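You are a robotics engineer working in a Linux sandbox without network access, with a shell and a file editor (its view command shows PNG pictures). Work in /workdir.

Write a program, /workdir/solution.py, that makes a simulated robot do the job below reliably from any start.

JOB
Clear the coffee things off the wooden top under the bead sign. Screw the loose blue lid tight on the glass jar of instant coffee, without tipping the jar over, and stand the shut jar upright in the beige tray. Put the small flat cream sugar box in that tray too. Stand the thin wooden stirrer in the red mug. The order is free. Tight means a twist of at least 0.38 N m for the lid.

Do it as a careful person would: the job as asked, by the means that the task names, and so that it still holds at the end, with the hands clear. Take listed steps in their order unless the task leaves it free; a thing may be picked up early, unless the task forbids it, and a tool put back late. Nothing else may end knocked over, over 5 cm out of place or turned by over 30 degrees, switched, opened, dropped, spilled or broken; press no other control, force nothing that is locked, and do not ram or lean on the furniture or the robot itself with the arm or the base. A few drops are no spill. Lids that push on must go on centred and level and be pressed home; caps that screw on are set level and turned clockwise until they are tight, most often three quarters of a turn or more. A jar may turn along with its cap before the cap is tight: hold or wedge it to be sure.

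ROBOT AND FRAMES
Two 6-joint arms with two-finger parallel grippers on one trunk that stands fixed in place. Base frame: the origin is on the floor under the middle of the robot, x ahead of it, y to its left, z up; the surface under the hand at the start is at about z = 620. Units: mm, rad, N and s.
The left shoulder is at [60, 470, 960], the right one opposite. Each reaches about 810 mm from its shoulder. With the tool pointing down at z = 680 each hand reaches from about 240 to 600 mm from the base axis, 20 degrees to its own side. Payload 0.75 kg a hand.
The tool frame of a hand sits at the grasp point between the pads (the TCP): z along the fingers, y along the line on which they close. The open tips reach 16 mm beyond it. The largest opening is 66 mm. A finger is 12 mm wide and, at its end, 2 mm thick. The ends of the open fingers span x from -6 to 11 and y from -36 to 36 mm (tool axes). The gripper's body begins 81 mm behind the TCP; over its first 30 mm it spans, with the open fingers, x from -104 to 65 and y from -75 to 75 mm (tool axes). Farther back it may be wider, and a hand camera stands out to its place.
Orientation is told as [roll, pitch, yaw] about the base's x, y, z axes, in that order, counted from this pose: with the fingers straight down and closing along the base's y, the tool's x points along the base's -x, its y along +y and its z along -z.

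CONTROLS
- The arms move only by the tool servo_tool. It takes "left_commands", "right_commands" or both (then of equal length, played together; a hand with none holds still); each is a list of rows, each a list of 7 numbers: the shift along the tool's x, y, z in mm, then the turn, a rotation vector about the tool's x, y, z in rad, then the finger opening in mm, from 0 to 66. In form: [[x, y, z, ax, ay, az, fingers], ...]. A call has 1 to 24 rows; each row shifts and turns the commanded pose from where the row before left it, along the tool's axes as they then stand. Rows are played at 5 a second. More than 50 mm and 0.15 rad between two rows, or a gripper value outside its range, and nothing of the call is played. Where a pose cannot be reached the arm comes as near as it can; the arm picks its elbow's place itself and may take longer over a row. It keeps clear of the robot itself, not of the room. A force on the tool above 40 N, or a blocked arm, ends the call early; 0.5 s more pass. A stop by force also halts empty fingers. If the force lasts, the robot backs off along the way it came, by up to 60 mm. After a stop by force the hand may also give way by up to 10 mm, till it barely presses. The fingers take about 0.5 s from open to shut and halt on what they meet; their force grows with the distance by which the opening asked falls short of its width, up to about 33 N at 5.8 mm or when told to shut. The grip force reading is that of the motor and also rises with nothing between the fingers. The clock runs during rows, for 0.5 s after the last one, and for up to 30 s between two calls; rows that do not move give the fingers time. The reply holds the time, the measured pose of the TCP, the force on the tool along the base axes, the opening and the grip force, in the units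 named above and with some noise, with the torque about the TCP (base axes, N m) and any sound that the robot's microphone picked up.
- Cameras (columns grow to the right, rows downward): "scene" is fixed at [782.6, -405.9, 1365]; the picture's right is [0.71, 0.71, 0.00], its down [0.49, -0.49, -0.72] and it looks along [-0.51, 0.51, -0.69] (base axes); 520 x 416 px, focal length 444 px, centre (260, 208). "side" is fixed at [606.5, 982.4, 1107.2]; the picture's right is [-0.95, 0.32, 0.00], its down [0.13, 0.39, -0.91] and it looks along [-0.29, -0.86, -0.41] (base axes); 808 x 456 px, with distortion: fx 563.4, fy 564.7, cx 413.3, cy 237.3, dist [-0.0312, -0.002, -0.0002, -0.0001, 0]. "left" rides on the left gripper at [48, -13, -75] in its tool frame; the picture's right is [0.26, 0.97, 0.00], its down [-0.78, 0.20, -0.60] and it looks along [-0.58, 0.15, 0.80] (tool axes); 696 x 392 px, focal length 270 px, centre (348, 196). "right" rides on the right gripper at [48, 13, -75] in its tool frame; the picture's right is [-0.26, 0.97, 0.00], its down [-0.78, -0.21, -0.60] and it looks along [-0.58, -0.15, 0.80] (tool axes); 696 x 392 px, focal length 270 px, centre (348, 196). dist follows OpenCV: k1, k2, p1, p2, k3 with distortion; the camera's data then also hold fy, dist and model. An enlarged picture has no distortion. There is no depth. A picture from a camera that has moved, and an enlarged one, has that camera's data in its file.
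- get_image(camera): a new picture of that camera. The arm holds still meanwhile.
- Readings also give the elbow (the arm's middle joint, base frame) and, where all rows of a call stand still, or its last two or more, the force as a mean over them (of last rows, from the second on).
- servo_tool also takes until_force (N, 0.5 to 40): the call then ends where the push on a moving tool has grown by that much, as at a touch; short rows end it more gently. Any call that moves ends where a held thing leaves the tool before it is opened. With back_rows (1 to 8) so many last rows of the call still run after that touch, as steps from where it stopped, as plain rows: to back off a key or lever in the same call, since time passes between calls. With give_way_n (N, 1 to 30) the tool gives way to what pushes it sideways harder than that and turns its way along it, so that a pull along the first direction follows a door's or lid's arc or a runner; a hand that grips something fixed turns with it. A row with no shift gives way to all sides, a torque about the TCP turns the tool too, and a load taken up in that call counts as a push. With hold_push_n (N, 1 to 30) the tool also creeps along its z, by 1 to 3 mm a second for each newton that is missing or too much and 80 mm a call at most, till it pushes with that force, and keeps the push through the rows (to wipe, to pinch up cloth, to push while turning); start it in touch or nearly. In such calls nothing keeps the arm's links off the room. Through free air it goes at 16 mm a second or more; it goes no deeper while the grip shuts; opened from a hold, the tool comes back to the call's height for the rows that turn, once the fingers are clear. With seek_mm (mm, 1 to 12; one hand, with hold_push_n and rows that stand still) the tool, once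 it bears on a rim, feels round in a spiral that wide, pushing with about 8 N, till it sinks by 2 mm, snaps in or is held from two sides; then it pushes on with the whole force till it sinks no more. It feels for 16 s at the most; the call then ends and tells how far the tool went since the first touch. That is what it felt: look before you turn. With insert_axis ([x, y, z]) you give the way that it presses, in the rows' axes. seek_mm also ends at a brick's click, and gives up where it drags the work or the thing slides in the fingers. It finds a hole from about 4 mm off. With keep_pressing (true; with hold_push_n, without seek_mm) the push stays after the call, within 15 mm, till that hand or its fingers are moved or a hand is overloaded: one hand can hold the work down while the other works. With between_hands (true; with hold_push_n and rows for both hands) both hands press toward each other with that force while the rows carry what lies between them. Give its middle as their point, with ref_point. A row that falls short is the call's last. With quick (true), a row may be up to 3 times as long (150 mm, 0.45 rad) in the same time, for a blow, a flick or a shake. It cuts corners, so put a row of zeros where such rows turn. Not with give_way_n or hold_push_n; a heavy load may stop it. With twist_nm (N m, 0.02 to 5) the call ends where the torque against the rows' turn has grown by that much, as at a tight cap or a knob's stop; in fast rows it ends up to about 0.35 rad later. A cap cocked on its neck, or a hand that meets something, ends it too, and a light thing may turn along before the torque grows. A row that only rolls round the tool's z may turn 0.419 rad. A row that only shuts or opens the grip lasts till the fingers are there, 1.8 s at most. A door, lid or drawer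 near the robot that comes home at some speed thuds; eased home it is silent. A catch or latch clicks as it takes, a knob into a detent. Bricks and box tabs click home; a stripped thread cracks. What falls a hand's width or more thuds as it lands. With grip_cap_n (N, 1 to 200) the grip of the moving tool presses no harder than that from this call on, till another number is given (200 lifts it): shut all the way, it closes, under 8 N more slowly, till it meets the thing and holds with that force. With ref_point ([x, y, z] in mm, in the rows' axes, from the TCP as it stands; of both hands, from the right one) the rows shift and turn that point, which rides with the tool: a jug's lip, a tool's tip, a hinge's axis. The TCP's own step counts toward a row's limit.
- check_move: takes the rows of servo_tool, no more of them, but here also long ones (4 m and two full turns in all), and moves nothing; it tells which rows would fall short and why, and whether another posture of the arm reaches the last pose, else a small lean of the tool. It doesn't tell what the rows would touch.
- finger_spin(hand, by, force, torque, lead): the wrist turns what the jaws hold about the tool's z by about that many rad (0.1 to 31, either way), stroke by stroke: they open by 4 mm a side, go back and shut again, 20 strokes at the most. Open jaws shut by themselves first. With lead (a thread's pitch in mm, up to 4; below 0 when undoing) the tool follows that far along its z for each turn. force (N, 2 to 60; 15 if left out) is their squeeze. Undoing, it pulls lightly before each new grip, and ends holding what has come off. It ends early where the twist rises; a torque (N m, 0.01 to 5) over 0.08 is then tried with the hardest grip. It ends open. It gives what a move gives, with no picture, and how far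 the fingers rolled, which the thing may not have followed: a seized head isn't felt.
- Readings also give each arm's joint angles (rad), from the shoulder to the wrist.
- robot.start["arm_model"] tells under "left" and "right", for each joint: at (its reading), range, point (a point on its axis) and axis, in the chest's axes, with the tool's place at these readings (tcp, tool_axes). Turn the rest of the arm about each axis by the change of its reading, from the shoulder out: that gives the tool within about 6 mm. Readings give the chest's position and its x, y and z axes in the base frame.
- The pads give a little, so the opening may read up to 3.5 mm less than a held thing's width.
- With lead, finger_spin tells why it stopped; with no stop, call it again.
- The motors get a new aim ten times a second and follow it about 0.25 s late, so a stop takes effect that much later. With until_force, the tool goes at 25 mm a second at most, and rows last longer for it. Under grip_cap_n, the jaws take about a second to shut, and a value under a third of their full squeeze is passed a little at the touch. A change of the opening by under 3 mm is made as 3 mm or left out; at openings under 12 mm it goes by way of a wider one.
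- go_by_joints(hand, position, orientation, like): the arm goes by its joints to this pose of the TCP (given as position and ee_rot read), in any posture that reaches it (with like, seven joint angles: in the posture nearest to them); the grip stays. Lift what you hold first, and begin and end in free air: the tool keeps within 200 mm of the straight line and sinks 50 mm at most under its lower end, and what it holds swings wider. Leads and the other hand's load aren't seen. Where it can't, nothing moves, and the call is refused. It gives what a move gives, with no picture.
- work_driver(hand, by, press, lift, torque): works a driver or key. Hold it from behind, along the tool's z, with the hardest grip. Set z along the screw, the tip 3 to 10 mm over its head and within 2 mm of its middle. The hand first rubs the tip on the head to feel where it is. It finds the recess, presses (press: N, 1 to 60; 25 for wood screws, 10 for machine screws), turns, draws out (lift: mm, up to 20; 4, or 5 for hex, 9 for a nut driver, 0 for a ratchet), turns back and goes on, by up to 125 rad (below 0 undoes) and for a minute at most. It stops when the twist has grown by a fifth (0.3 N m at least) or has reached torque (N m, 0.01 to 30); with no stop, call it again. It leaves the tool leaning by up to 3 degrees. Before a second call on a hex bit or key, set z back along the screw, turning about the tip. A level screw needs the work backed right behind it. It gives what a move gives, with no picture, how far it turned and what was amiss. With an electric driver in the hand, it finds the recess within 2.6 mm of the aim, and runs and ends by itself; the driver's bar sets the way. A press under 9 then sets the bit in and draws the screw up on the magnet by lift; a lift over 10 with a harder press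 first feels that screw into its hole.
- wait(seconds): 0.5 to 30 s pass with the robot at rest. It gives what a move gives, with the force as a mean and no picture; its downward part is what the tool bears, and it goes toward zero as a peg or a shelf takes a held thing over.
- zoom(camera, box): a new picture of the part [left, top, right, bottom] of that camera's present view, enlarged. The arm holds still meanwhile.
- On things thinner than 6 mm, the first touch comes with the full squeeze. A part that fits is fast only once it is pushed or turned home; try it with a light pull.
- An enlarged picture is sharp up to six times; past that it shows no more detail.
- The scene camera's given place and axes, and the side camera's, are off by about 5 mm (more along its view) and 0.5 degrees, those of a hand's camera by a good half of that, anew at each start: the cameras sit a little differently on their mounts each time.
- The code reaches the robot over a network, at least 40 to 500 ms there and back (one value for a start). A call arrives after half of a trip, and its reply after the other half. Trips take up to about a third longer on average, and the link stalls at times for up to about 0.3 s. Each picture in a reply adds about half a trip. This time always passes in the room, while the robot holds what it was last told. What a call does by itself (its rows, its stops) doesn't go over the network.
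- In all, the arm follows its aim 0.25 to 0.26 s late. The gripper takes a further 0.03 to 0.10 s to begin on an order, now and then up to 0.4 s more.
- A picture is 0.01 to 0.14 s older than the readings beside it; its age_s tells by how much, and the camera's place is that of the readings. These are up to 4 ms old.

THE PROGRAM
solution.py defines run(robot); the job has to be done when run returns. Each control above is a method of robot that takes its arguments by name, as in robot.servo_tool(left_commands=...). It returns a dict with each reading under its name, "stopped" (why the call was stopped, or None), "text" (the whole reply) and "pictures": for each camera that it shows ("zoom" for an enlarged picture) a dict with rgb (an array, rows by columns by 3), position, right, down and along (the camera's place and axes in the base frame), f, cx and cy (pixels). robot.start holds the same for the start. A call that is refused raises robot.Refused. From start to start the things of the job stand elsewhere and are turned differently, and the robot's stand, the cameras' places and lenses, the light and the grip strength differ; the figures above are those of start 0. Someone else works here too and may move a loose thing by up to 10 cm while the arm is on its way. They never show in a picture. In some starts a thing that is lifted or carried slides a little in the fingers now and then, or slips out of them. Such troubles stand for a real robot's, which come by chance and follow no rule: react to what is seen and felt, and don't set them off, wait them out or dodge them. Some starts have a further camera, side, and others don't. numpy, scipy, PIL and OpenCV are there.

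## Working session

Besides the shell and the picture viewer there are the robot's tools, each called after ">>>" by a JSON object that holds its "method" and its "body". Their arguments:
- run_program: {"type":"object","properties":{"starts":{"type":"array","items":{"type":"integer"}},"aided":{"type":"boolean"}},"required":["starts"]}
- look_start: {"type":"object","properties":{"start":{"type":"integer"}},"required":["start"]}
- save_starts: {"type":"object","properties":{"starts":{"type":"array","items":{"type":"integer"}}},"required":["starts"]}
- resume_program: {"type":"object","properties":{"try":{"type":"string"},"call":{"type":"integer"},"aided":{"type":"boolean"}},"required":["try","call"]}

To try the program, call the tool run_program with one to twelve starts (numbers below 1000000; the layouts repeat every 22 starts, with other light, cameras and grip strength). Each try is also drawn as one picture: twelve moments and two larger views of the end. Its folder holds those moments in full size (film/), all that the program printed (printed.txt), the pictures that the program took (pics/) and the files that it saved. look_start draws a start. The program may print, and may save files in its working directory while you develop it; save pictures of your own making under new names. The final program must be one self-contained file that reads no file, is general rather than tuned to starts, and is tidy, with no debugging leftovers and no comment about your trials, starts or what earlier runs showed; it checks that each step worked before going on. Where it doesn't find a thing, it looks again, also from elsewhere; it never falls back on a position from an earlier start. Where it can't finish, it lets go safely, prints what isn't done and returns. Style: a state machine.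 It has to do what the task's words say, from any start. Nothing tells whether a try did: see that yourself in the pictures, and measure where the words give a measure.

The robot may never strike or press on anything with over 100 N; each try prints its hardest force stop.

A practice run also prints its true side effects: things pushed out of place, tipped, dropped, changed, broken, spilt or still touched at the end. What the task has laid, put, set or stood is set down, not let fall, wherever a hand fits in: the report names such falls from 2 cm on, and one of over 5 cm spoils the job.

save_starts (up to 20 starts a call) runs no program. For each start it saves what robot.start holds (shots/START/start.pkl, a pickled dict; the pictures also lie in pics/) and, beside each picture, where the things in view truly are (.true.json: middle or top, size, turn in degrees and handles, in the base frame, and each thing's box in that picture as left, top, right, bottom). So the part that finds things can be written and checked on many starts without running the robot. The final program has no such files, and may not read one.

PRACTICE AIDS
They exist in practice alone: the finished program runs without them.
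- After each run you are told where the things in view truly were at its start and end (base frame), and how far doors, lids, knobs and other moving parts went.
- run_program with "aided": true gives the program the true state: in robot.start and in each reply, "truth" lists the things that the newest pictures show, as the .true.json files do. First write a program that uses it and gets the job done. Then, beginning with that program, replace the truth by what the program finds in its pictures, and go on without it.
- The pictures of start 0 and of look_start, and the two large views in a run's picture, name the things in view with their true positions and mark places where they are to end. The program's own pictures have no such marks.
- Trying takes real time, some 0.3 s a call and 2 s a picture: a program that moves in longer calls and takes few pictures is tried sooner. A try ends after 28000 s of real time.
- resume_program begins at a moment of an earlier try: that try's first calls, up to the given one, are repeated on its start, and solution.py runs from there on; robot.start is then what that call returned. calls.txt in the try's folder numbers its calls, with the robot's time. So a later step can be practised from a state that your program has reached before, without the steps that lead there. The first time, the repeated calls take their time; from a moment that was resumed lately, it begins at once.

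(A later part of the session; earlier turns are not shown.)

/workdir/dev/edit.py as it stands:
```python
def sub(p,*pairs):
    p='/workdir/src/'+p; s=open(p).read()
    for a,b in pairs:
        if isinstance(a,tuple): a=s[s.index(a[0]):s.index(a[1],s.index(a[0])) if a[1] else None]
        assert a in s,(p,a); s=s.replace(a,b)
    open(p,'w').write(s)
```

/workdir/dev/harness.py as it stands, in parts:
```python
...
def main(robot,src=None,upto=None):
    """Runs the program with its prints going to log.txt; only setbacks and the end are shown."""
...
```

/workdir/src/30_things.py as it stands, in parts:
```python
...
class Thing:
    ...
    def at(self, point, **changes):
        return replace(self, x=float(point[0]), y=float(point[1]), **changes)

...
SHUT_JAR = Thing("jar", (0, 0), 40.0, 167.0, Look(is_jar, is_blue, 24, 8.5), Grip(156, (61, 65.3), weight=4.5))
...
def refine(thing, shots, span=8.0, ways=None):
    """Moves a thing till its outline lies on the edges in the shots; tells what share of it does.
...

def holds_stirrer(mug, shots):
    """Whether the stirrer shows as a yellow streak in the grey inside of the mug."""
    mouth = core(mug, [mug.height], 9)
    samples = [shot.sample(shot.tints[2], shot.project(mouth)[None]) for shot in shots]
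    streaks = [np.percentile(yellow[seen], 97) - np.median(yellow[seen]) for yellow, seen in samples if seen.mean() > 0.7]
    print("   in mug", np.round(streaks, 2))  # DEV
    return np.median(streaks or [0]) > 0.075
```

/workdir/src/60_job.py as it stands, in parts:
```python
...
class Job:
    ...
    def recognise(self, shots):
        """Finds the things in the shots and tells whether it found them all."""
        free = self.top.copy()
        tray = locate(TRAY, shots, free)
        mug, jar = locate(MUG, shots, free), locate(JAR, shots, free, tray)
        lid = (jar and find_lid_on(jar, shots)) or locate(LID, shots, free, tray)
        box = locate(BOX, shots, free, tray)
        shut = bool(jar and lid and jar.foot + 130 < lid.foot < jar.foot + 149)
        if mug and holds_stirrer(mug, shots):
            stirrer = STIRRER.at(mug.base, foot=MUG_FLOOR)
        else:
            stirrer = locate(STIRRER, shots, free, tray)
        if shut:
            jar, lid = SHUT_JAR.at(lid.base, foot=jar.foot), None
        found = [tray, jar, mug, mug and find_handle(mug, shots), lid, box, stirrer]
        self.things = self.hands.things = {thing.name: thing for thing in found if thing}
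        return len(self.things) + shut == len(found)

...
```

```bash
cd /workdir/dev && grep -h 'look jar' ../runs/04[34]*/log.txt | grep -o 'look jar q 0[0-9.]*' | sort | head -8 | paste -sd' '; python - <<'EOF'
from edit import sub
sub('30_things.py',
('''def holds_stirrer(''','''def by_its_rim(jar, shots):
    """The open jar, placed more exactly by its rim if that shows."""
    quality, seen = refine(jar, shots, 12)
    return seen if quality > 0.13 else jar


def holds_stirrer('''))
sub('60_job.py',
('''            jar, lid = SHUT_JAR.at(lid.base, foot=jar.foot), None
''','''            jar, lid = SHUT_JAR.at(lid.base, foot=jar.foot), None
        elif jar:
            jar = by_its_rim(jar, shots)
'''))
EOF
cat > ../solution.py <<'EOF'
import sys; sys.path.insert(0,'/workdir/dev')
import harness
def run(robot):
    harness.main(robot)
EOF
python t_plan.py 0 4 10 15 21 | cut -c1-200; python t_rec.py 044_start5 | tail -9
```

```text
look jar q 0.42 look jar q 0.42 look jar q 0.42 look jar q 0.44 look jar q 0.47 look jar q 0.48 look jar q 0.50 look jar q 0.52
0 24 l sug l0.5 h85 | 4 l jar l0.0 h18 | 4 cap | 24 l jar l0.0 h58 | 12 r sti l0.0 h300  3s
4 24 l jar l0.2 h18 | 24 r lid l0.0 h18 | 24 cap | 24 l jar l0.2 h58 | 24 r sug l0.5 h18 | 12 l sug l0.0 h58 | 24 r sti l-0.3 h300  2s
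10 12 r jar l0.5 h18 | 12 r lid l0.0 h18 | 12 cap | 24 l jar l0.0 h58 | 24 r sug l0.5 h18 | 12 l sug l0.0 h58 | 24 r sti l-0.3 h300  2s
15 24 l sug l0.6 h85 | 24 l jar l0.0 h58 | 24 r lid l0.6 h18 | 24 cap | 24 l jar l0.0 h58 | 12 r sti l-0.3 h300  1s
21 24 l jar l0.5 h18 | 24 r lid l0.0 h18 | 24 cap | 24 l jar l0.0 h58 | 12 r sug l0.2 h18 | 12 l sug l0.0 h58 | 24 r sti l-0.3 h300  3s
tray 8 min [0.66 0.83] p10 [0.67 0.84] max [0.89 0.95]
mug 8 min [0.36 0.83] p10 [0.39 0.84] max [0.43 0.86]
jar 8 min [0.54 1.  ] p10 [0.54 1.  ] max [0.64 1.  ]
lid 4 min [0.73 0.96] p10 [0.74 0.97] max [0.8 1. ]
sugar box 8 min [0.79 0.98] p10 [0.87 0.99] max [0.93 1.  ]
stirrer 7 min [0.79 0.98] p10 [0.79 0.98] max [0.81 1.  ]
lid off 4 min [0.   0.06] p10 [0.   0.07] max [0.   0.25]
lid on 4 min [0.   0.91] p10 [0.   0.93] max [0.   0.99]
```

```bash
cd /workdir; ls; wc -l src/*.py; cat solution.py; cat dev/harness.py
```

```text
dev
pics
rec
runs
shots
solution.py
src
start0
  342 src/10_base.py
  171 src/20_camera.py
  308 src/30_things.py
  267 src/40_plans.py
  269 src/50_skills.py
  154 src/60_job.py
 1511 total
import sys; sys.path.insert(0,'/workdir/dev')
import harness
def run(robot):
    harness.main(robot)
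"""Records (and replays) the robot's replies while the real program runs."""
import pickle, cv2, numpy as np, os, glob, time
def pack(r):
    r=dict(r)
    if r.get('pictures'): r['pictures']={k:{**p,'rgb':cv2.imencode('.png',p['rgb'])[1]} for k,p in r['pictures'].items()}
    return r
def unpack(r):
    r=dict(r)
    if r.get('pictures'): r['pictures']={k:{**p,'rgb':cv2.imdecode(p['rgb'],1)} for k,p in r['pictures'].items()}
    return r
def records(run):
    out=[]
    for f in sorted(glob.glob(f'/workdir/runs/{run}/rec*.pkl')):
        with open(f,'rb') as fh:
            while True:
                try: out.append(pickle.load(fh))
                except EOFError: break
    return out
class EndOfRecord(BaseException): pass
class Robot:
    class Refused(Exception): pass
    def __init__(s,live=None,src=None,upto=None,verbose=False):
        s.live=live; s.old=records(src) if src else []; s.n=0; s.verbose=verbose; s.truth={}; s.size=0
        if live is not None: s.Refused=live.Refused
        if upto is not None: s.old=s.old[:upto+1]
        s.start=unpack(s.old[0][2]) if s.old else live.start
        s.note(s.start); s.keep(s.old[0] if s.old else ('start',{},pack(s.start)))
    def note(s,r):
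        for t in r.get('truth') or []:
            if 'centre' in t: s.truth[t['name']]=t
    def keep(s,rec):
        if s.live is None: return
        b=pickle.dumps(rec); s.size+=len(b)
        with open('rec%02d.pkl'%(s.size//30e6),'ab') as f: f.write(b)
    def __getattr__(s,name):
        def call(**kw):
            s.n+=1
            if s.n<len(s.old):
                rec=s.old[s.n]
                if rec[0]!=name: raise RuntimeError(f'replay diverges at {s.n}: {rec[0]} vs {name}')
            elif s.live is None: raise EndOfRecord
            else:
                try: rec=(name,kw,pack(getattr(s.live,name)(**kw)))
                except s.Refused as e: rec=(name,kw,str(e))
            s.keep(rec)
            if isinstance(rec[2],str): raise s.Refused(rec[2])
            r=unpack(rec[2]); s.note(r); r.pop('truth',None); return r
        return call
def build():
    src=''.join(open(f).read() for f in sorted(glob.glob('/workdir/src/*.py')))
    return src
def load():
    import types, sys, linecache
    src=build(); m=types.ModuleType('main'); sys.modules['main']=m
    linecache.cache['main.py']=(len(src),None,src.splitlines(True),'main.py')
    exec(compile(src,'main.py','exec'),m.__dict__); return m
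def main(robot,src=None,upto=None):
    """Runs the program with its prints going to log.txt; only setbacks and the end are shown."""
    import contextlib, traceback
    cv2.setNumThreads(1); np.set_printoptions(suppress=True,linewidth=200); open('main.py','w').write(build())
    with open('log.txt','w',buffering=1) as f, contextlib.redirect_stdout(f):
        try: load().run(Robot(robot,src,upto))
        except Exception: traceback.print_exc(file=f)
    import resource; open('mem.txt','w').write(str(resource.getrusage(0)))
    lines=open('log.txt').read().splitlines()
    for l in lines[:-1]:
        if 'Setback' in l: print(l[l.index('Setback'):][:110])
    print(lines[-1][:200])
```

```bash
cd /workdir; cat src/10_base.py src/20_camera.py
```

```text
"""Clears the coffee things off the wooden top.

The robot first photographs the top with both hand cameras, calibrates its arms on these pictures and finds the
things.  A state machine then screws the lid on the jar (the left hand turns, the right one wedges the jar), stands
the jar in the tray, lays the sugar box beside it and stands the stirrer in the mug.  Units: mm, rad, N.
"""
import contextlib
import itertools
from collections import Counter
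from dataclasses import dataclass, replace
from functools import cached_property

import cv2
import numpy as np
from scipy.spatial.transform import Rotation

TABLE = 620.0                       # height of the wooden top
UP = np.array([0.0, 0.0, 1.0])
OPEN = 66.0                         # widest finger opening
TIP = 16.0                          # the fingertips reach this far beyond the TCP
PAD = 10.0                          # and the middle of the pads this far


class Setback(Exception):
    """A step did not go as planned; the state machine looks again and decides anew."""


# ---------------------------------------------------------------------------------------------------- geometry

def rot_x(a):
    c, s = np.cos(a), np.sin(a)
    return np.array([[1, 0, 0], [0, c, -s], [0, s, c]])


def rot_y(a):
    c, s = np.cos(a), np.sin(a)
    return np.array([[c, 0, s], [0, 1, 0], [-s, 0, c]])


def rot_z(a):
    c, s = np.cos(a), np.sin(a)
    return np.array([[c, -s, 0], [s, c, 0], [0, 0, 1]])


def from_rotvec(vector):
    return Rotation.from_rotvec(vector).as_matrix()


def to_rotvec(matrix):
    return Rotation.from_matrix(matrix).as_rotvec()


def wrap(angle):
    return (angle + np.pi) % (2 * np.pi) - np.pi


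def unit(vectors):
    return vectors / np.linalg.norm(vectors, axis=-1, keepdims=True)


def heading(angle):
    return np.array([np.cos(angle), np.sin(angle), 0.0])


def at_height(point, z):
    return np.array([point[0], point[1], z], float)


def apart(a, b):
    """Distance between two points as seen from above."""
    return float(np.hypot(a[0] - b[0], a[1] - b[1]))


DOWN = np.diag([-1.0, 1.0, -1.0])   # tool axes with the fingers straight down


def tool_axes(roll, pitch, yaw):
    return rot_z(yaw) @ rot_y(pitch) @ rot_x(roll) @ DOWN


# -------------------------------------------------------------------------------------------------------- arms

class Chain:
    """Kinematics of one arm, from its joint readings q.  A pose is (position, axes) of the TCP.

    The error holds the six joints' offsets from their readings, the shoulder's shift and the tilt of its stand.
    """
    UPPER, CRANK, FORE, HAND = np.hypot(60, 300), np.arctan2(60, 300), 300.0, 199.7
    FLANGE = np.array([[0.0, 0, 1], [0, 1, 0], [-1, 0, 0]])
    LOWEST = np.array([-2.9, -1.7, 0.1, -2.85, -1.7, -2.9])       # joint ranges with room for friction
    HIGHEST = np.array([2.9, 1.215, 3.0, 2.85, 2.05, 2.9])
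    REACH = 563.0                                                 # of the wrist, from the shoulder

    def __init__(self, side, error=np.zeros(11)):
        self.sign = 1 if side == "right" else -1
        self.offset = error[:6]
        self.shoulder = np.array([60.0, -470.0 * self.sign, 960.0]) + error[6:9]
        self.stand = from_rotvec([*error[9:], 0])

    def links(self, q):
        """The pose at q, and a point on the axis and the axis of each joint."""
        q = q + self.offset
        waist = self.stand @ rot_z(self.sign * q[0])
        upper = waist @ rot_y(q[1])
        fore = upper @ rot_y(q[2] - np.pi / 2)
        bent = fore @ rot_x(self.sign * q[3])
        hand = bent @ rot_y(q[4]) @ rot_x(self.sign * q[5])
        elbow = self.shoulder + upper @ [60, 0, 300]
        wrist = elbow + fore[:, 0] * self.FORE
        points = np.array([self.shoulder, self.shoulder, elbow, wrist, wrist, wrist])
        axes = np.array([self.sign * waist[:, 2], upper[:, 1], fore[:, 1], self.sign * fore[:, 0], bent[:, 1],
                         self.sign * hand[:, 0]])
        return (wrist + hand[:, 0] * self.HAND, hand @ self.FLANGE), points, axes

    def forward(self, q):
        return self.links(q)[0]

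    def inverse(self, pose, near=np.zeros(6)):
        """The joint readings for a pose, with the forearm's roll as close as can be to that in near."""
        position, axes = self.stand.T @ (pose[0] - self.shoulder), self.stand.T @ pose[1]
        wrist = position - self.HAND * axes[:, 2]
        azimuth, out = np.arctan2(wrist[1], wrist[0]), np.hypot(wrist[0], wrist[1])
        cos = min(1.0, (wrist @ wrist - self.UPPER ** 2 - self.FORE ** 2) / (2 * self.UPPER * self.FORE))
        bend = np.arccos(cos)
        rise = np.arctan2(out, wrist[2]) - np.arctan2(self.FORE * np.sin(bend), self.UPPER + self.FORE * cos)
        m = (rot_z(azimuth) @ rot_y(rise + bend - np.pi / 2)).T @ axes @ self.FLANGE.T
        roll = self.sign * np.arctan2(m[1, 0], -m[2, 0])
        if abs(wrap(roll + np.pi) - near[3]) < abs(roll - near[3]):
            roll = wrap(roll + np.pi)
        m = rot_x(self.sign * roll).T @ m
        return np.array([self.sign * azimuth, rise - self.CRANK, bend + self.CRANK, roll,
                         np.arctan2(-m[2, 0], m[0, 0]), self.sign * np.arctan2(-m[1, 2], m[1, 1])]) - self.offset

    def stretch(self, pose):
        return np.linalg.norm(pose[0] - self.HAND * pose[1][:, 2] - self.shoulder)

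    def allows(self, pose, q, spare):
        """Whether the arm reaches a pose with so many mm to spare, its joints in range and its wrist bent."""
        in_range = np.minimum(q - self.LOWEST, self.HIGHEST - q).min() > spare / 500
        return self.stretch(pose) + spare <= self.REACH and in_range and abs(q[4]) > 0.15

    def strain(self, stance):
        """How unwelcome a stance is: the hand should lean little, but a stretched arm moves badly."""
        return abs(stance[3]) + max(0.0, self.stretch(self.pose_of(stance)) - 500) / 60

    def azimuth(self, point):
        return np.arctan2(point[1] - self.shoulder[1], point[0] - self.shoulder[0])

    def pose_of(self, stance):
        """The pose for a stance [x, y, z, lean, swing], in which the fingers close along a level line.

        x, y and z give the middle of the pads; lean tips the fingers forward from straight down, and swing turns
        that forward direction away from the line that leads out from the shoulder.
        """
        axes = rot_z(self.azimuth(stance) + stance[4]) @ rot_y(-stance[3]) @ DOWN
        return stance[:3] - PAD * axes[:, 2], axes

    def forward_of(self, stance):
        return heading(self.azimuth(stance) + stance[4])


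def between(stances, step):
    """Stances along the straight legs through the given ones, so many mm apart."""
    yield stances[0]
    for start, end in itertools.pairwise(stances):
        count = int(max(np.linalg.norm((end - start)[:3]) / step, np.linalg.norm((end - start)[3:]) / 0.13)) + 1
        yield from np.linspace(start, end, count + 1)[1:]


def raised(stance, height):
    return stance + [0, 0, height, 0, 0]


def shifted(stance, shift):
    return stance + [*shift, 0, 0]


class Link:
    """The robot with its newest readings and both arms."""

    def __init__(self, robot):
        self.robot, self.reply = robot, robot.start
        self.left, self.right = Arm(self, "left"), Arm(self, "right")
        self.arms = (self.left, self.right)

    def call(self, tool, **arguments):
        """Runs a tool that gives readings and tells why it was stopped, if it was."""
        try:
            self.reply = getattr(self.robot, tool)(**arguments)
        except self.robot.Refused as refusal:
            raise Setback(f"{tool} was refused: {refusal}") from refusal
        if self.reply["stopped"]:
            for arm in self.arms:
                arm.command, arm.lead, arm.load = arm.read_pose(), np.zeros(6), 0.0
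        return self.reply["stopped"]


class Arm:
    """One arm, driven to true poses in spite of its faulty readings, soft joints and friction."""
    STIFFNESS = np.array([43, 265, 227, 10.4, 37, 10.4])          # N m / rad

    def __init__(self, link, side):
        self.link, self.side = link, side
        self.stated = Chain(side)           # the arm as its servo and its readings take it to be
        self.chain = Chain(side)            # the arm as it is
        self.command = self.read_pose()     # the pose that the servo aims at, in its own terms
        self.lead = np.zeros(6)             # how far that aim runs ahead of the joints to overcome friction
        self.bias = np.zeros((2, 6))        # learnt part of the joints' lag, when rising and when falling
        self.load = 0.0                     # downward force to exert; below zero, a weight to bear
        self.opening = OPEN
        self.eye = Eye(self, link.robot.start["pictures"][side])

    def reading(self, name):
        return np.array(self.link.reply[f"{self.side}_{name}"], float)

    def read_pose(self):
        return self.reading("position"), tool_axes(*self.reading("ee_rot"))

    def joints(self, pose=None):
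        """Joint readings, sharpened by the pose reading where the wrist is not stretched."""
        coarse = np.delete(self.reading("joint angles"), 2)
        fine = self.stated.inverse(pose or self.read_pose(), coarse)
        return fine if abs(coarse[4]) > 0.2 else coarse

    def pose(self):
        return self.chain.forward(self.joints())

    def stance(self):
        position, axes = self.pose()
        pads, forward = position + PAD * axes[:, 2], np.cross(axes[:, 1], UP)
        swing = wrap(np.arctan2(forward[1], forward[0]) - self.chain.azimuth(pads))
        return np.array([*pads, np.arctan2(axes[:, 2] @ forward, -axes[2, 2]), swing])

    def width(self):
        return float(self.reading("grip_width"))

    def lag(self, q):
        """By how much the joints come to rest beyond their aim, after rising and after falling."""
        points = self.chain.links(q)[1]
        out = apart(points[3], points[0]) - 330
        return self.bias + [[-0.0025, 0.002 + 2e-5 * out, -0.003, -0.002, -0.004, -0.003],
                            [0.0025, 0.033 + 5e-5 * out, 0.011, 0.002, 0.005, 0.003]]

    def aim(self, q):
        """The pose to command so that the joints rest at q and the tool exerts its load."""
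        (position, _), points, axes = self.chain.links(q)
        torques = np.cross(axes, position - points) @ UP * -self.load / 1000
        return self.stated.forward(q + self.lead + torques / self.STIFFNESS)

    def play(self, aims, rest=0, **options):
        """Commands these poses one after the other, then rests for so many rows; tells why it was stopped."""
        rows = []
        for position, axes in aims:
            shift, turn = position - self.command[0], to_rotvec(self.command[1].T @ axes)
            count = int(max(np.linalg.norm(shift) / 49, np.linalg.norm(turn) / 0.148)) + 1
            for i in range(count):
                frame = self.command[1] @ from_rotvec(turn * i / count)
                rows.append([*(frame.T @ shift / count).tolist(), *(turn / count).tolist(), self.opening])
            self.command = position, axes
        rows += [[0, 0, 0, 0, 0, 0, self.opening]] * rest
        for first in range(0, len(rows), 24):
            stopped = self.link.call("servo_tool", **{f"{self.side}_commands": rows[first:first + 24]}, **options)
            if stopped:
                return stopped
        return None

    def follow(self, poses, rest=0, free=True):
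        """Goes through true poses.  In free air it also learns from where the joints end."""
        passed, aims, trend = self.joints(), [], np.zeros(6)
        for pose in poses:
            q = self.chain.inverse(pose, passed)
            moves = np.abs(q - passed) > 0.0007
            trend = np.where(moves, np.sign(q - passed), trend)
            rising, falling = self.lag(q)
            self.lead = np.where(moves, np.where(trend > 0, -rising, -falling), self.lead)
            passed = np.where(moves, q, passed)
            aims.append(self.aim(q))
        stopped = self.play(aims, rest)
        if stopped:
            raise Setback(f"the {self.side} arm was stopped: {stopped}")
        if free:
            miss = np.clip(self.joints() - q, -0.006, 0.006)
            self.bias = np.clip(self.bias + 0.5 * miss * [trend > 0, trend < 0], -0.008, 0.008)

    def line(self, pose, step=35.0, **options):
        """Goes straight to a pose, by so many mm a row."""
        position, axes = self.pose()
        shift, turn = pose[0] - position, to_rotvec(axes.T @ pose[1])
        count = int(max(np.linalg.norm(shift) / step, np.linalg.norm(turn) / 0.11)) + 1
        self.follow([(position + shift * t, axes @ from_rotvec(turn * t)) for t in np.arange(1, count + 1) / count],
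                    **options)

    def move(self, *stances, step=35.0, **options):
        """Goes through stances, by so many mm a row."""
        path = list(between([self.stance(), *stances], step))[1:]
        self.follow([self.chain.pose_of(stance) for stance in path], **options)

    def settle(self, pose, tolerance=1.0, tries=5):
        """Corrects the last millimetres till the TCP rests at the pose."""
        for _ in range(tries):
            if np.abs(self.pose()[0] - pose[0]).max() < tolerance:
                break
            self.follow([pose], rest=1)

    def press(self, poses, load, **options):
        """Goes through true poses while bearing on something with a load; tells why it was stopped."""
        q, aims = self.joints(), []
        for pose, self.load in zip(poses, np.broadcast_to(load, len(poses))):
            q = self.chain.inverse(pose, q)
            aims.append(self.aim(q))
        return self.play(aims, **options)

    def jump(self, pose):
        """Goes by the joints to a pose, through free air, in stages that keep the tool from dipping."""
        start, end = self.joints(), self.chain.inverse(pose)
        lowest = min(self.pose()[0][2], pose[0][2])
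        for q in np.linspace(start, end, int(np.abs(end - start)[:5].max() / 0.8) + 2)[1:]:
            passing = self.chain.forward(q)[0]
            q[1] -= max(lowest - passing[2], 0) / apart(passing, self.chain.shoulder)
            position, axes = self.stated.forward(q)
            try:
                stopped = self.link.call("go_by_joints", hand=self.side, position=position.tolist(),
                                         orientation=Rotation.from_matrix(axes @ DOWN).as_euler("xyz").tolist(),
                                         like=np.insert(q, 2, 0).tolist())
            except Setback:
                self.follow([self.chain.forward(step) for step in np.linspace(self.joints(), q, 13)[1:]], rest=1)
                continue
            if stopped:
                raise Setback(f"the {self.side} arm was stopped: {stopped}")
            self.command, self.lead = (position, axes), q - self.joints()

    def go(self, stance):
        self.jump(self.chain.pose_of(stance))

    def grip(self, opening, force=200):
        """Moves the fingers, which press no harder than force, and gives their width."""
        self.opening = float(opening)
        self.play([], rest=3, grip_cap_n=force)
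        return self.width()

    def shoot(self):
        return Shot(self.eye, self.link.robot.get_image(camera=self.side)["pictures"][self.side])

# ----------------------------------------------------------------------------------------------------- cameras

def camera_axes(picture):
    u, _, v = np.linalg.svd(np.array([picture["right"], picture["down"], picture["along"]]).T)
    return u @ v


class Eye:
    """A hand camera: its stated mount on the tool, the mount's error, and how it renders the scene."""

    def __init__(self, arm, picture):
        self.arm = arm
        self.place = np.array([48.0, 13.0 * arm.chain.sign, -75.0])
        self.axes = arm.read_pose()[1].T @ camera_axes(picture)
        self.error = np.zeros(6)            # shift and turn of the true mount, in the tool's axes
        self.clear = None                   # pixels that the open fingers do not cover
        self.wood = None                    # colour of the wooden top

    def pose(self, q, chain, error):
        position, axes = chain.forward(q)
        return position + axes @ (self.place + error[:3]), axes @ from_rotvec(error[3:]) @ self.axes


class Shot:
    """A picture of a hand camera with the joint readings at which it was taken."""

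    def __init__(self, eye, picture):
        self.eye, self.rgb, self.focal = eye, picture["rgb"], picture["f"]
        self.centre = np.array([picture["cx"], picture["cy"]]) - 0.5
        axes = camera_axes(picture) @ eye.axes.T
        self.joints = eye.arm.joints((picture["position"] - axes @ eye.place, axes))

    def camera(self):
        return self.eye.pose(self.joints, self.eye.arm.chain, self.eye.error)

    def rays(self, pixels):
        """Directions of pixels in the camera's axes."""
        return unit(np.c_[(pixels - self.centre) / self.focal, np.ones(len(pixels))])

    def project(self, points):
        position, axes = self.camera()
        local = (points - position) @ axes
        return self.centre + self.focal * local[..., :2] / np.maximum(local[..., 2:], 1e-3)

    def sample(self, image, pixels):
        """An image's values at a table of pixels, and which of these pixels are in sight."""
        pixels = pixels.clip(-1e4, 1e4).astype(np.float32)
        return (cv2.remap(image, pixels, None, cv2.INTER_LINEAR),
                cv2.remap(self.eye.clear, pixels, None, cv2.INTER_NEAREST) > 0)

    @cached_property
    def tints(self):
        """How much lighter, redder and yellower than the wood each pixel is, as logarithms."""
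        ratio = (cv2.GaussianBlur(self.rgb.astype(np.float32), (0, 0), 0.9) + 4) / (self.eye.wood + 4)
        red, green, blue = np.log(ratio, dtype=np.float32).transpose(2, 0, 1)
        return (red + green + blue) / 3, red - green, green - blue


def learn_look(eye, shots):
    """Learns which pixels the fingers, dark in nearly all shots, leave clear, and the colour of the wood."""
    light = np.percentile([cv2.GaussianBlur(shot.rgb.max(2), (0, 0), 1.5) for shot in shots], 70, axis=0)
    bright = cv2.threshold(light.astype(np.uint8), 0, 1, cv2.THRESH_OTSU)[1]
    eye.clear = cv2.erode(bright, np.ones((9, 9), np.uint8))
    x, y = np.mgrid[300:680:4, -300:200:4]
    samples = [shot.sample(shot.rgb, shot.project(np.dstack([x, y, np.full(x.shape, TABLE)]))) for shot in shots]
    eye.wood = np.median(np.vstack([colours[seen] for colours, seen in samples]), axis=0)


class Calibration:
    """Finds the errors of both arms and of their cameras' mounts from features that the shots share.

    Matching rays have to meet, and most meet on the wooden top or on the floor.
    """
    SPREAD = np.tile([0.02, 0.008, 0.008, 0.04, 0.04, 0.04, 3, 3, 3, 0.007, 0.007, 3, 3, 3, 0.005, 0.005, 0.005], 2)

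    def __init__(self, arms, shots):
        self.arms, self.shots = arms, shots
        self.features = [self.detect(shot) for shot in shots]
        self.unknowns = np.zeros(len(self.SPREAD))
        self.pairs = None                   # for each match: its two shots, its two rays and its likely height

    @staticmethod
    def detect(shot):
        """Rays and looks of the strongest features on the wood and of those elsewhere, under their likely heights."""
        sift = cv2.SIFT_create(contrastThreshold=0.003, enable_precise_upscale=True)
        points, looks = sift.detectAndCompute(cv2.cvtColor(shot.rgb, cv2.COLOR_RGB2GRAY), shot.eye.clear)
        pixels, looks = np.array([point.pt for point in points]), np.sqrt(looks / looks.sum(1, keepdims=True))
        wood = is_wood(*(cv2.GaussianBlur(tint, (0, 0), 1.8) for tint in shot.tints)) > 0.3
        wood = cv2.erode(wood.astype(np.uint8), np.ones((9, 9), np.uint8))
        order = np.argsort([-point.response for point in points])
        on_wood = wood[pixels[order, 1].astype(int), pixels[order, 0].astype(int)] > 0
        groups = {TABLE: order[on_wood][:1000], 0.0: order[~on_wood][:1000]}
        return {level: (shot.rays(pixels[group]), looks[group]) for level, group in groups.items() if len(group) > 1}

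    def models(self, unknowns):
        return {arm: (Chain(arm.side, part[:11]), part[11:]) for arm, part in zip(self.arms, np.split(unknowns, 2))}

    def cameras(self, unknowns):
        models = self.models(unknowns)
        poses = [shot.eye.pose(shot.joints, *models[shot.eye.arm]) for shot in self.shots]
        return np.array([pose[0] for pose in poses]), np.array([pose[1] for pose in poses])

    def match(self, gate, ratio):
        """Pairs of features that look alike and whose rays pass within the angle gate of each other."""
        places, axes = self.cameras(self.unknowns)
        pairs = []
        for (i, j), level in itertools.product(itertools.combinations(range(len(self.shots)), 2), (TABLE, 0.0)):
            if level not in self.features[i] or level not in self.features[j]:
                continue
            (rays_i, looks_i), (rays_j, looks_j) = self.features[i][level], self.features[j][level]
            a, b, base = rays_i @ axes[i].T, rays_j @ axes[j].T, unit(places[j] - places[i])
            likeness = looks_i @ looks_j.T
            likeness *= np.abs(unit(np.cross(base, a)).astype(np.float32) @ b.T.astype(np.float32)) < gate
            likeness *= (a @ base)[:, None] > b @ base - gate
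            own, best = np.arange(len(a)), likeness.argmax(1)
            first, mutual = likeness[own, best], likeness.argmax(0)[best] == own
            likeness[own, best] = 0
            good = mutual & (first > 0.9) & (1 - first < ratio ** 2 * (1 - likeness.max(1)))
            pairs.append(np.c_[np.tile([i, j], (good.sum(), 1)), rays_i[good], rays_j[best[good]],
                               np.full(good.sum(), level)])
        self.pairs = np.vstack(pairs)

    def misses(self, unknowns):
        """For each pair, in pixels: how far its rays miss each other, and how far they miss its likely height."""
        places, axes = self.cameras(unknowns)
        (i, j), level = self.pairs[:, :2].astype(int).T, self.pairs[:, 8]
        a = np.einsum("nij,nj->ni", axes[i], self.pairs[:, 2:5])
        b = np.einsum("nij,nj->ni", axes[j], self.pairs[:, 5:8])
        across_a, across_b = np.cross(places[j] - places[i], a), np.cross(places[j] - places[i], b)
        gap = (across_a * b).sum(1) / np.sqrt((across_a ** 2 + across_b ** 2).sum(1))
        spot = sum(places[k] + ray * ((level - places[k, 2]) / np.minimum(ray[:, 2], -0.05))[:, None]
                   for k, ray in ((i, a), (j, b))) / 2
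        parallax = np.arccos((unit(spot - places[i]) * unit(spot - places[j])).sum(1).clip(-1, 1))
        depth = (parallax - np.arccos((a * b).sum(1).clip(-1, 1))) / np.sqrt(2)
        return np.array([gap, depth]) * self.shots[0].focal

    def improve(self, scale, with_levels):
        """One robust Gauss-Newton step, in which misses beyond scale count less and less."""
        misses = self.misses(self.unknowns)
        weights = np.cumprod(1 / (1 + (misses / scale) ** 2), axis=0) * [[1], [with_levels]] / max(0.5, scale / 2)
        slopes = np.array([((self.misses(self.unknowns + nudge) - misses) * weights).ravel() / 1e-3
                           for nudge in np.diag(self.SPREAD * 1e-3)])
        pull = slopes @ (misses * weights).ravel() + self.unknowns / self.SPREAD
        self.unknowns = self.unknowns - self.SPREAD * np.linalg.solve(slopes @ slopes.T + np.eye(len(pull)), pull)
        return (np.abs(misses[0]) < 0.7).mean()

    def apply(self):
        """Calibrates the arms and gives the share of the pairs that bear the result out."""
        self.match(0.25, 0.75)
        for scale in (20, 15, 10, 7, 5, 4, 3, 2, 2, 1.5, 1, 1):
            self.improve(scale, False)
        self.match(0.012, 0.8)
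        for scale in (4, 3, 2, 1.5, 1, 1, 0.7, 0.7, 0.5, 0.5, 0.5, 0.5):
            share = self.improve(scale, True)
        for arm, model in self.models(self.unknowns).items():
            arm.chain, arm.eye.error = model
        return share


# Views for the survey, as x, y outward, z, roll, pitch and yaw of the right hand; the left hand's are mirrored.
VIEWS = [(340, 260, 980, 0, 0.25, 0), (300, 170, 1000, 0.15, 0.2, 0.45), (450, 200, 960, 0, 0.1, -0.1),
         (400, 170, 910, -0.2, 0.35, -0.7), (330, 340, 900, 0.25, 0.1, -0.5), (470, 330, 1010, 0.35, 0.3, 0.5),
         (360, 250, 900, -0.15, -0.15, 1.1), (300, 330, 1000, 0.1, -0.2, 0.3)]


def view_pose(arm, view):
    x, y, z, roll, pitch, yaw = view
    sign = arm.chain.sign
    return np.array([x, 40.0 - sign * y, z]), tool_axes(sign * roll, pitch, sign * yaw)
```

```bash
cd /workdir; cat src/30_things.py
```

```text
# ------------------------------------------------------------------------------------------------------ things

def ramp(value, zero, one):
    return np.clip((value - zero) / (one - zero), 0, 1)


# Each of these rates pixels from 0 to 1 by their tints against the wood.

def is_wood(light, red, yellow):
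    return ramp(np.hypot(red, yellow), 0.09, 0.04) * ramp(yellow - red, 0.09, 0.05) * ramp(light, -0.6, -0.4)


def is_blue(light, red, yellow):
    return ramp(yellow, -0.15, -0.4) * ramp(light - (red + 2 * yellow) / 3, -0.9, -0.55)


def is_red(light, red, yellow):
    return ramp(red, 0.05, 0.35)


def is_mug(light, red, yellow):
    grey = ramp(red, -0.04, -0.09) * ramp(yellow, -0.03, -0.08) * ramp(yellow, -0.35, -0.25) * ramp(light, -0.8, -0.5)
    return np.maximum(is_red(light, red, yellow), 0.6 * grey)


def is_jar(light, red, yellow):
    """Dark coffee or blue label."""
    return np.maximum(ramp(light, -0.2, -0.55) * ramp(red, 0.25, 0.1), is_blue(light, red, yellow))


def is_cream(light, red, yellow):
    return ramp(red, -0.03, -0.09) * ramp(yellow, -0.01, -0.05) * ramp(yellow, -0.25, -0.15) * ramp(light, -0.2, 0.0)


def is_beige(light, red, yellow):
    return ramp(yellow - red, 0.04, 0.09) * ramp(light, -0.8, -0.5)


def is_straw(light, red, yellow):
    return ramp(yellow - red, 0.01, 0.06) * ramp(red, -0.11, -0.07) * ramp(light, -0.4, -0.2)


def greyness(light, red, yellow):
    """An open scale, on which the rim of the glass stands out against both wood and coffee."""
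    return -light - 4 * red - 1.5 * yellow


@dataclass(frozen=True)
class Look:
    """How a thing shows in a picture."""
    body: object                        # rates the pixels that may belong to it
    edge: object                        # rates the pixels along its outline
    depth: float                        # that outline reaches so far down from its top
    inset: float = 0.0                  # and lies so far inside its footprint
    line: float = 0.0                   # width of the outline where it is a line, as that of glass is


@dataclass(frozen=True)
class Grip:
    """How a thing is held: the pads' height above its foot, the range of widths that they read, and so on."""
    height: float
    widths: tuple
    force: float = 200.0
    weight: float = 0.0
    opening: float = OPEN


@dataclass(frozen=True)
class Thing:
    """A prism over a rectangle with rounded corners: half its straight sides, and the corners' radius."""
    name: str
    half: tuple
    radius: float
    height: float
    look: Look = None
    grip: Grip = None
    x: float = 0.0
    y: float = 0.0
    foot: float = TABLE
    roll: float = 0.0
    pitch: float = 0.0
    yaw: float = 0.0

    @property
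    def base(self):
        return np.array([self.x, self.y, self.foot])

    @property
    def top(self):
        return np.array([self.x, self.y, self.foot + self.height])

    @property
    def axes(self):
        return from_rotvec([self.roll, self.pitch, 0]) @ rot_z(self.yaw)

    @property
    def is_round(self):
        return not any(self.half)

    @property
    def size(self):
        """Radius of the circle round its footprint."""
        return np.hypot(*self.half) + self.radius

    def at(self, point, **changes):
        return replace(self, x=float(point[0]), y=float(point[1]), **changes)

    def moved(self, by):
        """The thing after a small shift and turn about its foot, given as six numbers."""
        return self.at(self.base + by[:3], foot=self.foot + by[2],
                       roll=self.roll + by[3], pitch=self.pitch + by[4], yaw=self.yaw + by[5])

    def outside(self, points):
        """How far points lie outside its footprint; below zero inside."""
        beyond = np.abs((points[..., :2] - self.base[:2]) @ rot_z(self.yaw)[:2, :2]) - self.half
        return np.linalg.norm(np.maximum(beyond, 0), axis=-1) + np.minimum(beyond.max(-1), 0) - self.radius

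    def beside(self, points):
        """How far points lie beside it.  Of the tray, only the wall counts."""
        out = self.outside(points)
        return np.maximum(out, -out - TRAY_WALL if self.name == TRAY.name else 0)

    def ring(self, level, inset=0.0):
        """Points round its corners, so far above its foot."""
        angles = (np.arange(48) + 0.5) * np.pi / 24
        normals = np.c_[np.cos(angles), np.sin(angles)]
        flat = np.sign(normals) * self.half + normals * (self.radius - inset)
        return np.c_[flat, np.full(48, level)] @ self.axes.T + self.base


LID = Thing("lid", (0, 0), 32.5, 26.0, Look(is_blue, is_blue, 26, 1.0), Grip(14.5, (61, 65.3)))
JAR = Thing("jar", (0, 0), 40.0, 163.0, Look(is_jar, greyness, 0, 11.8, 2.0), Grip(152, (55, 64), weight=4.5))
SHUT_JAR = Thing("jar", (0, 0), 40.0, 167.0, Look(is_jar, is_blue, 24, 8.5), Grip(156, (61, 65.3), weight=4.5))
MUG = Thing("mug", (0, 0), 39.0, 95.0, Look(is_mug, is_red, 95))
HANDLE = Thing("handle", (14, 0), 7.0, 85.0)
BOX = Thing("sugar box", (29, 19), 1.0, 12.0, Look(is_cream, is_cream, 0, 0.8), Grip(9.5, (34, 63), force=7))
STIRRER = Thing("stirrer", (64, 4), 1.0, 4.0, Look(is_straw, is_straw, 4), Grip(6.5, (1.5, 12), force=15, opening=36))
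TRAY = Thing("tray", (126, 96), 4.0, 40.0, Look(is_beige, is_beige, 40))
TRAY_WALL, TRAY_FLOOR, MUG_FLOOR = 8.0, TABLE + 4, TABLE + 6

CELL = 3.0
GRID = np.mgrid[150:790:CELL, -560:700:CELL].transpose(1, 2, 0)


def plan_view(shots, rate, level):
    """The mean rating that the shots give each cell of the grid at that height; near shots count more."""
    total, count = np.zeros(GRID.shape[:2], np.float32), np.full(GRID.shape[:2], 1e-6, np.float32)
    points = np.dstack([GRID, np.full(GRID.shape[:2], level)])
    for shot in shots:
        rating, seen = shot.sample(rate(*shot.tints), shot.project(points))
        weight = seen * np.minimum(1, 400 / np.linalg.norm(points - shot.camera()[0], axis=-1)) ** 3
        total += rating * weight
        count += weight
    return total / count


def average(view, mask):
    """The mean of a plan view over a mask, for each place of the mask."""
    return cv2.filter2D(view, -1, (mask / mask.sum()).astype(np.float32), borderType=cv2.BORDER_CONSTANT).clip(0)


def find_top(shots):
    """The cells of the grid that lie on the wooden top, in front of the drawers."""
    wood = cv2.erode((plan_view(shots, is_wood, TABLE) > 0.35).astype(np.uint8), np.ones((5, 5), np.uint8))
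    _, parts, sizes, _ = cv2.connectedComponentsWithStats(wood)
    biggest = (parts == 1 + sizes[1:, cv2.CC_STAT_AREA].argmax()).astype(np.uint8)
    corners = cv2.boxPoints(cv2.minAreaRect(cv2.findNonZero(biggest)))
    return (cv2.fillConvexPoly(biggest, corners.round().astype(np.int32), 1) > 0) & (GRID[..., 0] < 750)


def spot(thing, shots, free, tray=None):
    """The likeliest of the free cells for a thing and its score: filled with its colour, with bare ground round it."""
    def ground_view(is_ground):
        return plan_view(shots, lambda *tints: is_ground(*tints) * (1 - thing.look.body(*tints)), TABLE)

    levels = np.linspace(0, min(thing.height, 110), 3) if thing.height > 20 else [thing.height / 2]
    bodies = [plan_view(shots, thing.look.body, TABLE + level) for level in levels]
    ground = ground_view(is_wood)
    if tray:
        ground = np.where(tray.outside(GRID) < 0, ground_view(is_beige), ground)
    reach = (thing.size + 24) // CELL * CELL
    cells = np.mgrid[-reach:reach + 1:CELL, -reach:reach + 1:CELL].transpose(1, 2, 0)
    best = 0.0, thing
    for yaw in [0.0] if thing.is_round else np.arange(0, np.pi, np.pi / 40):
        outside = thing.at((0, 0), yaw=yaw).outside(cells)
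        around = (outside > 4) & (outside < 20)
        one_side = cells @ heading(yaw + np.pi / 2)[:2] > 0
        sides = [around & one_side, around & ~one_side] if thing.height < 20 else [around]
        bare = np.min([average(ground, side) for side in sides], axis=0)
        filled = np.min([average(body * free, outside < 0) for body in bodies], axis=0)
        score = filled * bare ** (0.5 if thing.size < 100 else 0.15)
        cell = np.unravel_index(score.argmax(), score.shape)
        if score[cell] > best[0]:
            foot = TRAY_FLOOR if tray and tray.outside(GRID[cell]) < 0 else TABLE
            best = float(score[cell]), thing.at(GRID[cell], yaw=yaw, foot=foot)
    return best


def outline(thing, shot):
    """Points of a thing on its outline in a shot, and the outline's outward normals there."""
    corners = np.vstack([thing.ring(thing.height - down, thing.look.inset) for down in (0, thing.look.depth)])
    hull = corners[cv2.convexHull(shot.project(corners).astype(np.float32), returnPoints=False)[:, 0]]
    hull = np.vstack([hull, hull[:1]])
    sides = np.diff(shot.project(hull), axis=0)
    run = np.r_[0, np.linalg.norm(sides, axis=1).cumsum()]
    marks = (np.arange(120) + 0.5) / 120 * run[-1]
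    normals = unit(sides[np.searchsorted(run, marks) - 1] @ [[0, -1], [1, 0]])
    return np.array([np.interp(marks, run, coordinate) for coordinate in hull.T]).T, normals


def refine(thing, shots, span=8.0, ways=None):
    """Moves a thing till its outline lies on the edges in the shots; tells what share of it does.

    The ways are the shifts and turns that it may make, each of about 1 mm; if not given, those on the table.
    """
    if ways is None:
        ways = np.eye(6)[:2] if thing.is_round else np.diag([1, 1, 0, 0, 0, 1 / thing.size])[[0, 1, 5]]
    images = [thing.look.edge(*shot.tints) for shot in shots]
    reach = 10 if len(ways) < 3 else 6
    step = span / reach
    while step > 0.1:
        trials = np.array(list(itertools.product(np.arange(-reach, reach + 1) * step, repeat=len(ways)))) @ ways
        contrasts, in_sight = [], []
        for shot, image in zip(shots, images):
            points, normals = outline(thing, shot)
            pixels = shot.project(points + trials[:, None, :3] + np.cross(trials[:, None, 3:], points - thing.base))
            scale = shot.focal / np.linalg.norm(thing.top - shot.camera()[0])
            across = normals * max(1.5, max(step, thing.look.line) * scale)
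            (inner, on, outer), seen = zip(*(shot.sample(image, pixels + side * across) for side in (-1, 0, 1)))
            contrasts.append((on - np.maximum(inner, outer)).clip(-0.1, 0.4) if thing.look.line else inner - outer)
            in_sight.append(np.all(seen, axis=0))
        contrast, in_sight = np.hstack(contrasts), np.hstack(in_sight)
        best = (contrast * in_sight).sum(1).argmax()
        thing, step, reach = thing.moved(trials[best]), step / 3, 3
    return float((contrast[best, in_sight[best]] > 0.12).sum() / max(in_sight[best].sum(), 60)), thing


def in_space(thing, shot):
    """Ways for refine in which a thing also nears or leaves the camera."""
    sight = thing.top - shot.camera()[0]
    return np.c_[[[1, 0, 0], [0, 1, 0], sight / abs(sight[2])], np.zeros((3, 3))]


def shares(rate, shots, points):
    """For each shot that shows most of the points, their mean rating."""
    samples = (shot.sample(rate(*shot.tints), shot.project(points)[None]) for shot in shots)
    return [float(rating[seen].mean()) for rating, seen in samples if seen.mean() > 0.5]


def core(thing, levels, inset):
    """Points that fill a thing at these heights above its foot, up to so far from its side."""
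    cells = thing.base + np.mgrid[-160:161:4, -160:161:4, 0:1].reshape(3, -1).T
    return np.vstack([cells[thing.outside(cells) < -inset] + UP * level for level in levels])


def has_gone(thing, shots):
    """Whether bare wood shows where a thing stood."""
    points = core(thing, np.array([0.2, 0.8]) * min(thing.height, 95), 9)
    return max(shares(is_wood, shots, points), default=0) > 0.25


def locate(thing, shots, free, tray=None):
    """The thing where the shots show it, on the wood or in the tray, or None.  Its cells are no longer free."""
    score, thing = spot(thing, shots, free, tray)
    span = max(8.0, 0.6 * thing.height, thing.size / 4)
    quality, thing = (1.0, thing) if thing.look.line else refine(thing, shots, span)
    print(f"   {thing.name} {thing.foot:.0f} score {score:.2f} quality {quality:.2f} {thing.base.round(1)}")  # DEV
    if score < 0.25 or quality < 0.5:
        return None
    free &= thing.beside(GRID) > 6
    return thing


def find_handle(mug, shots):
    """The handle, where the shots show the most red beside the mug."""
    yaws = np.arange(36) * np.pi / 18
    points = np.array([[mug.base + out * heading(yaw) + UP * level for out in (56, 64, 72) for level in range(20, 80, 6)]
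                       for yaw in yaws])
    redness = np.zeros(len(yaws))
    for shot in shots:
        red = is_red(*shot.tints)
        cv2.fillConvexPoly(red, shot.project(outline(replace(mug, radius=43), shot)[0]).round().astype(np.int32), 0)
        rating, seen = shot.sample(red, shot.project(points))
        redness += (rating * seen).mean(1)
    return HANDLE.at(mug.base + 57 * heading(yaws[redness.argmax()]), yaw=yaws[redness.argmax()])


def find_lid_on(jar, shots):
    """The lid if it lies or sits on the jar, else None."""
    quality, lid = refine(LID.at(jar.base, foot=jar.top[2] - 11), shots, 16, np.eye(6)[:3])
    print(f"   lid on jar quality {quality:.2f} {lid.base.round(1)}")  # DEV
    return lid if quality > 0.45 else None


def by_its_rim(jar, shots):
    """The open jar, placed more exactly by its rim if that shows."""
    quality, seen = refine(jar, shots, 12)
    return seen if quality > 0.13 else jar


def holds_stirrer(mug, shots):
    """Whether the stirrer shows as a yellow streak in the grey inside of the mug."""
    mouth = core(mug, [mug.height], 9)
    samples = [shot.sample(shot.tints[2], shot.project(mouth)[None]) for shot in shots]
    streaks = [np.percentile(yellow[seen], 97) - np.median(yellow[seen]) for yellow, seen in samples if seen.mean() > 0.7]
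    print("   in mug", np.round(streaks, 2))  # DEV
    return np.median(streaks or [0]) > 0.075
```

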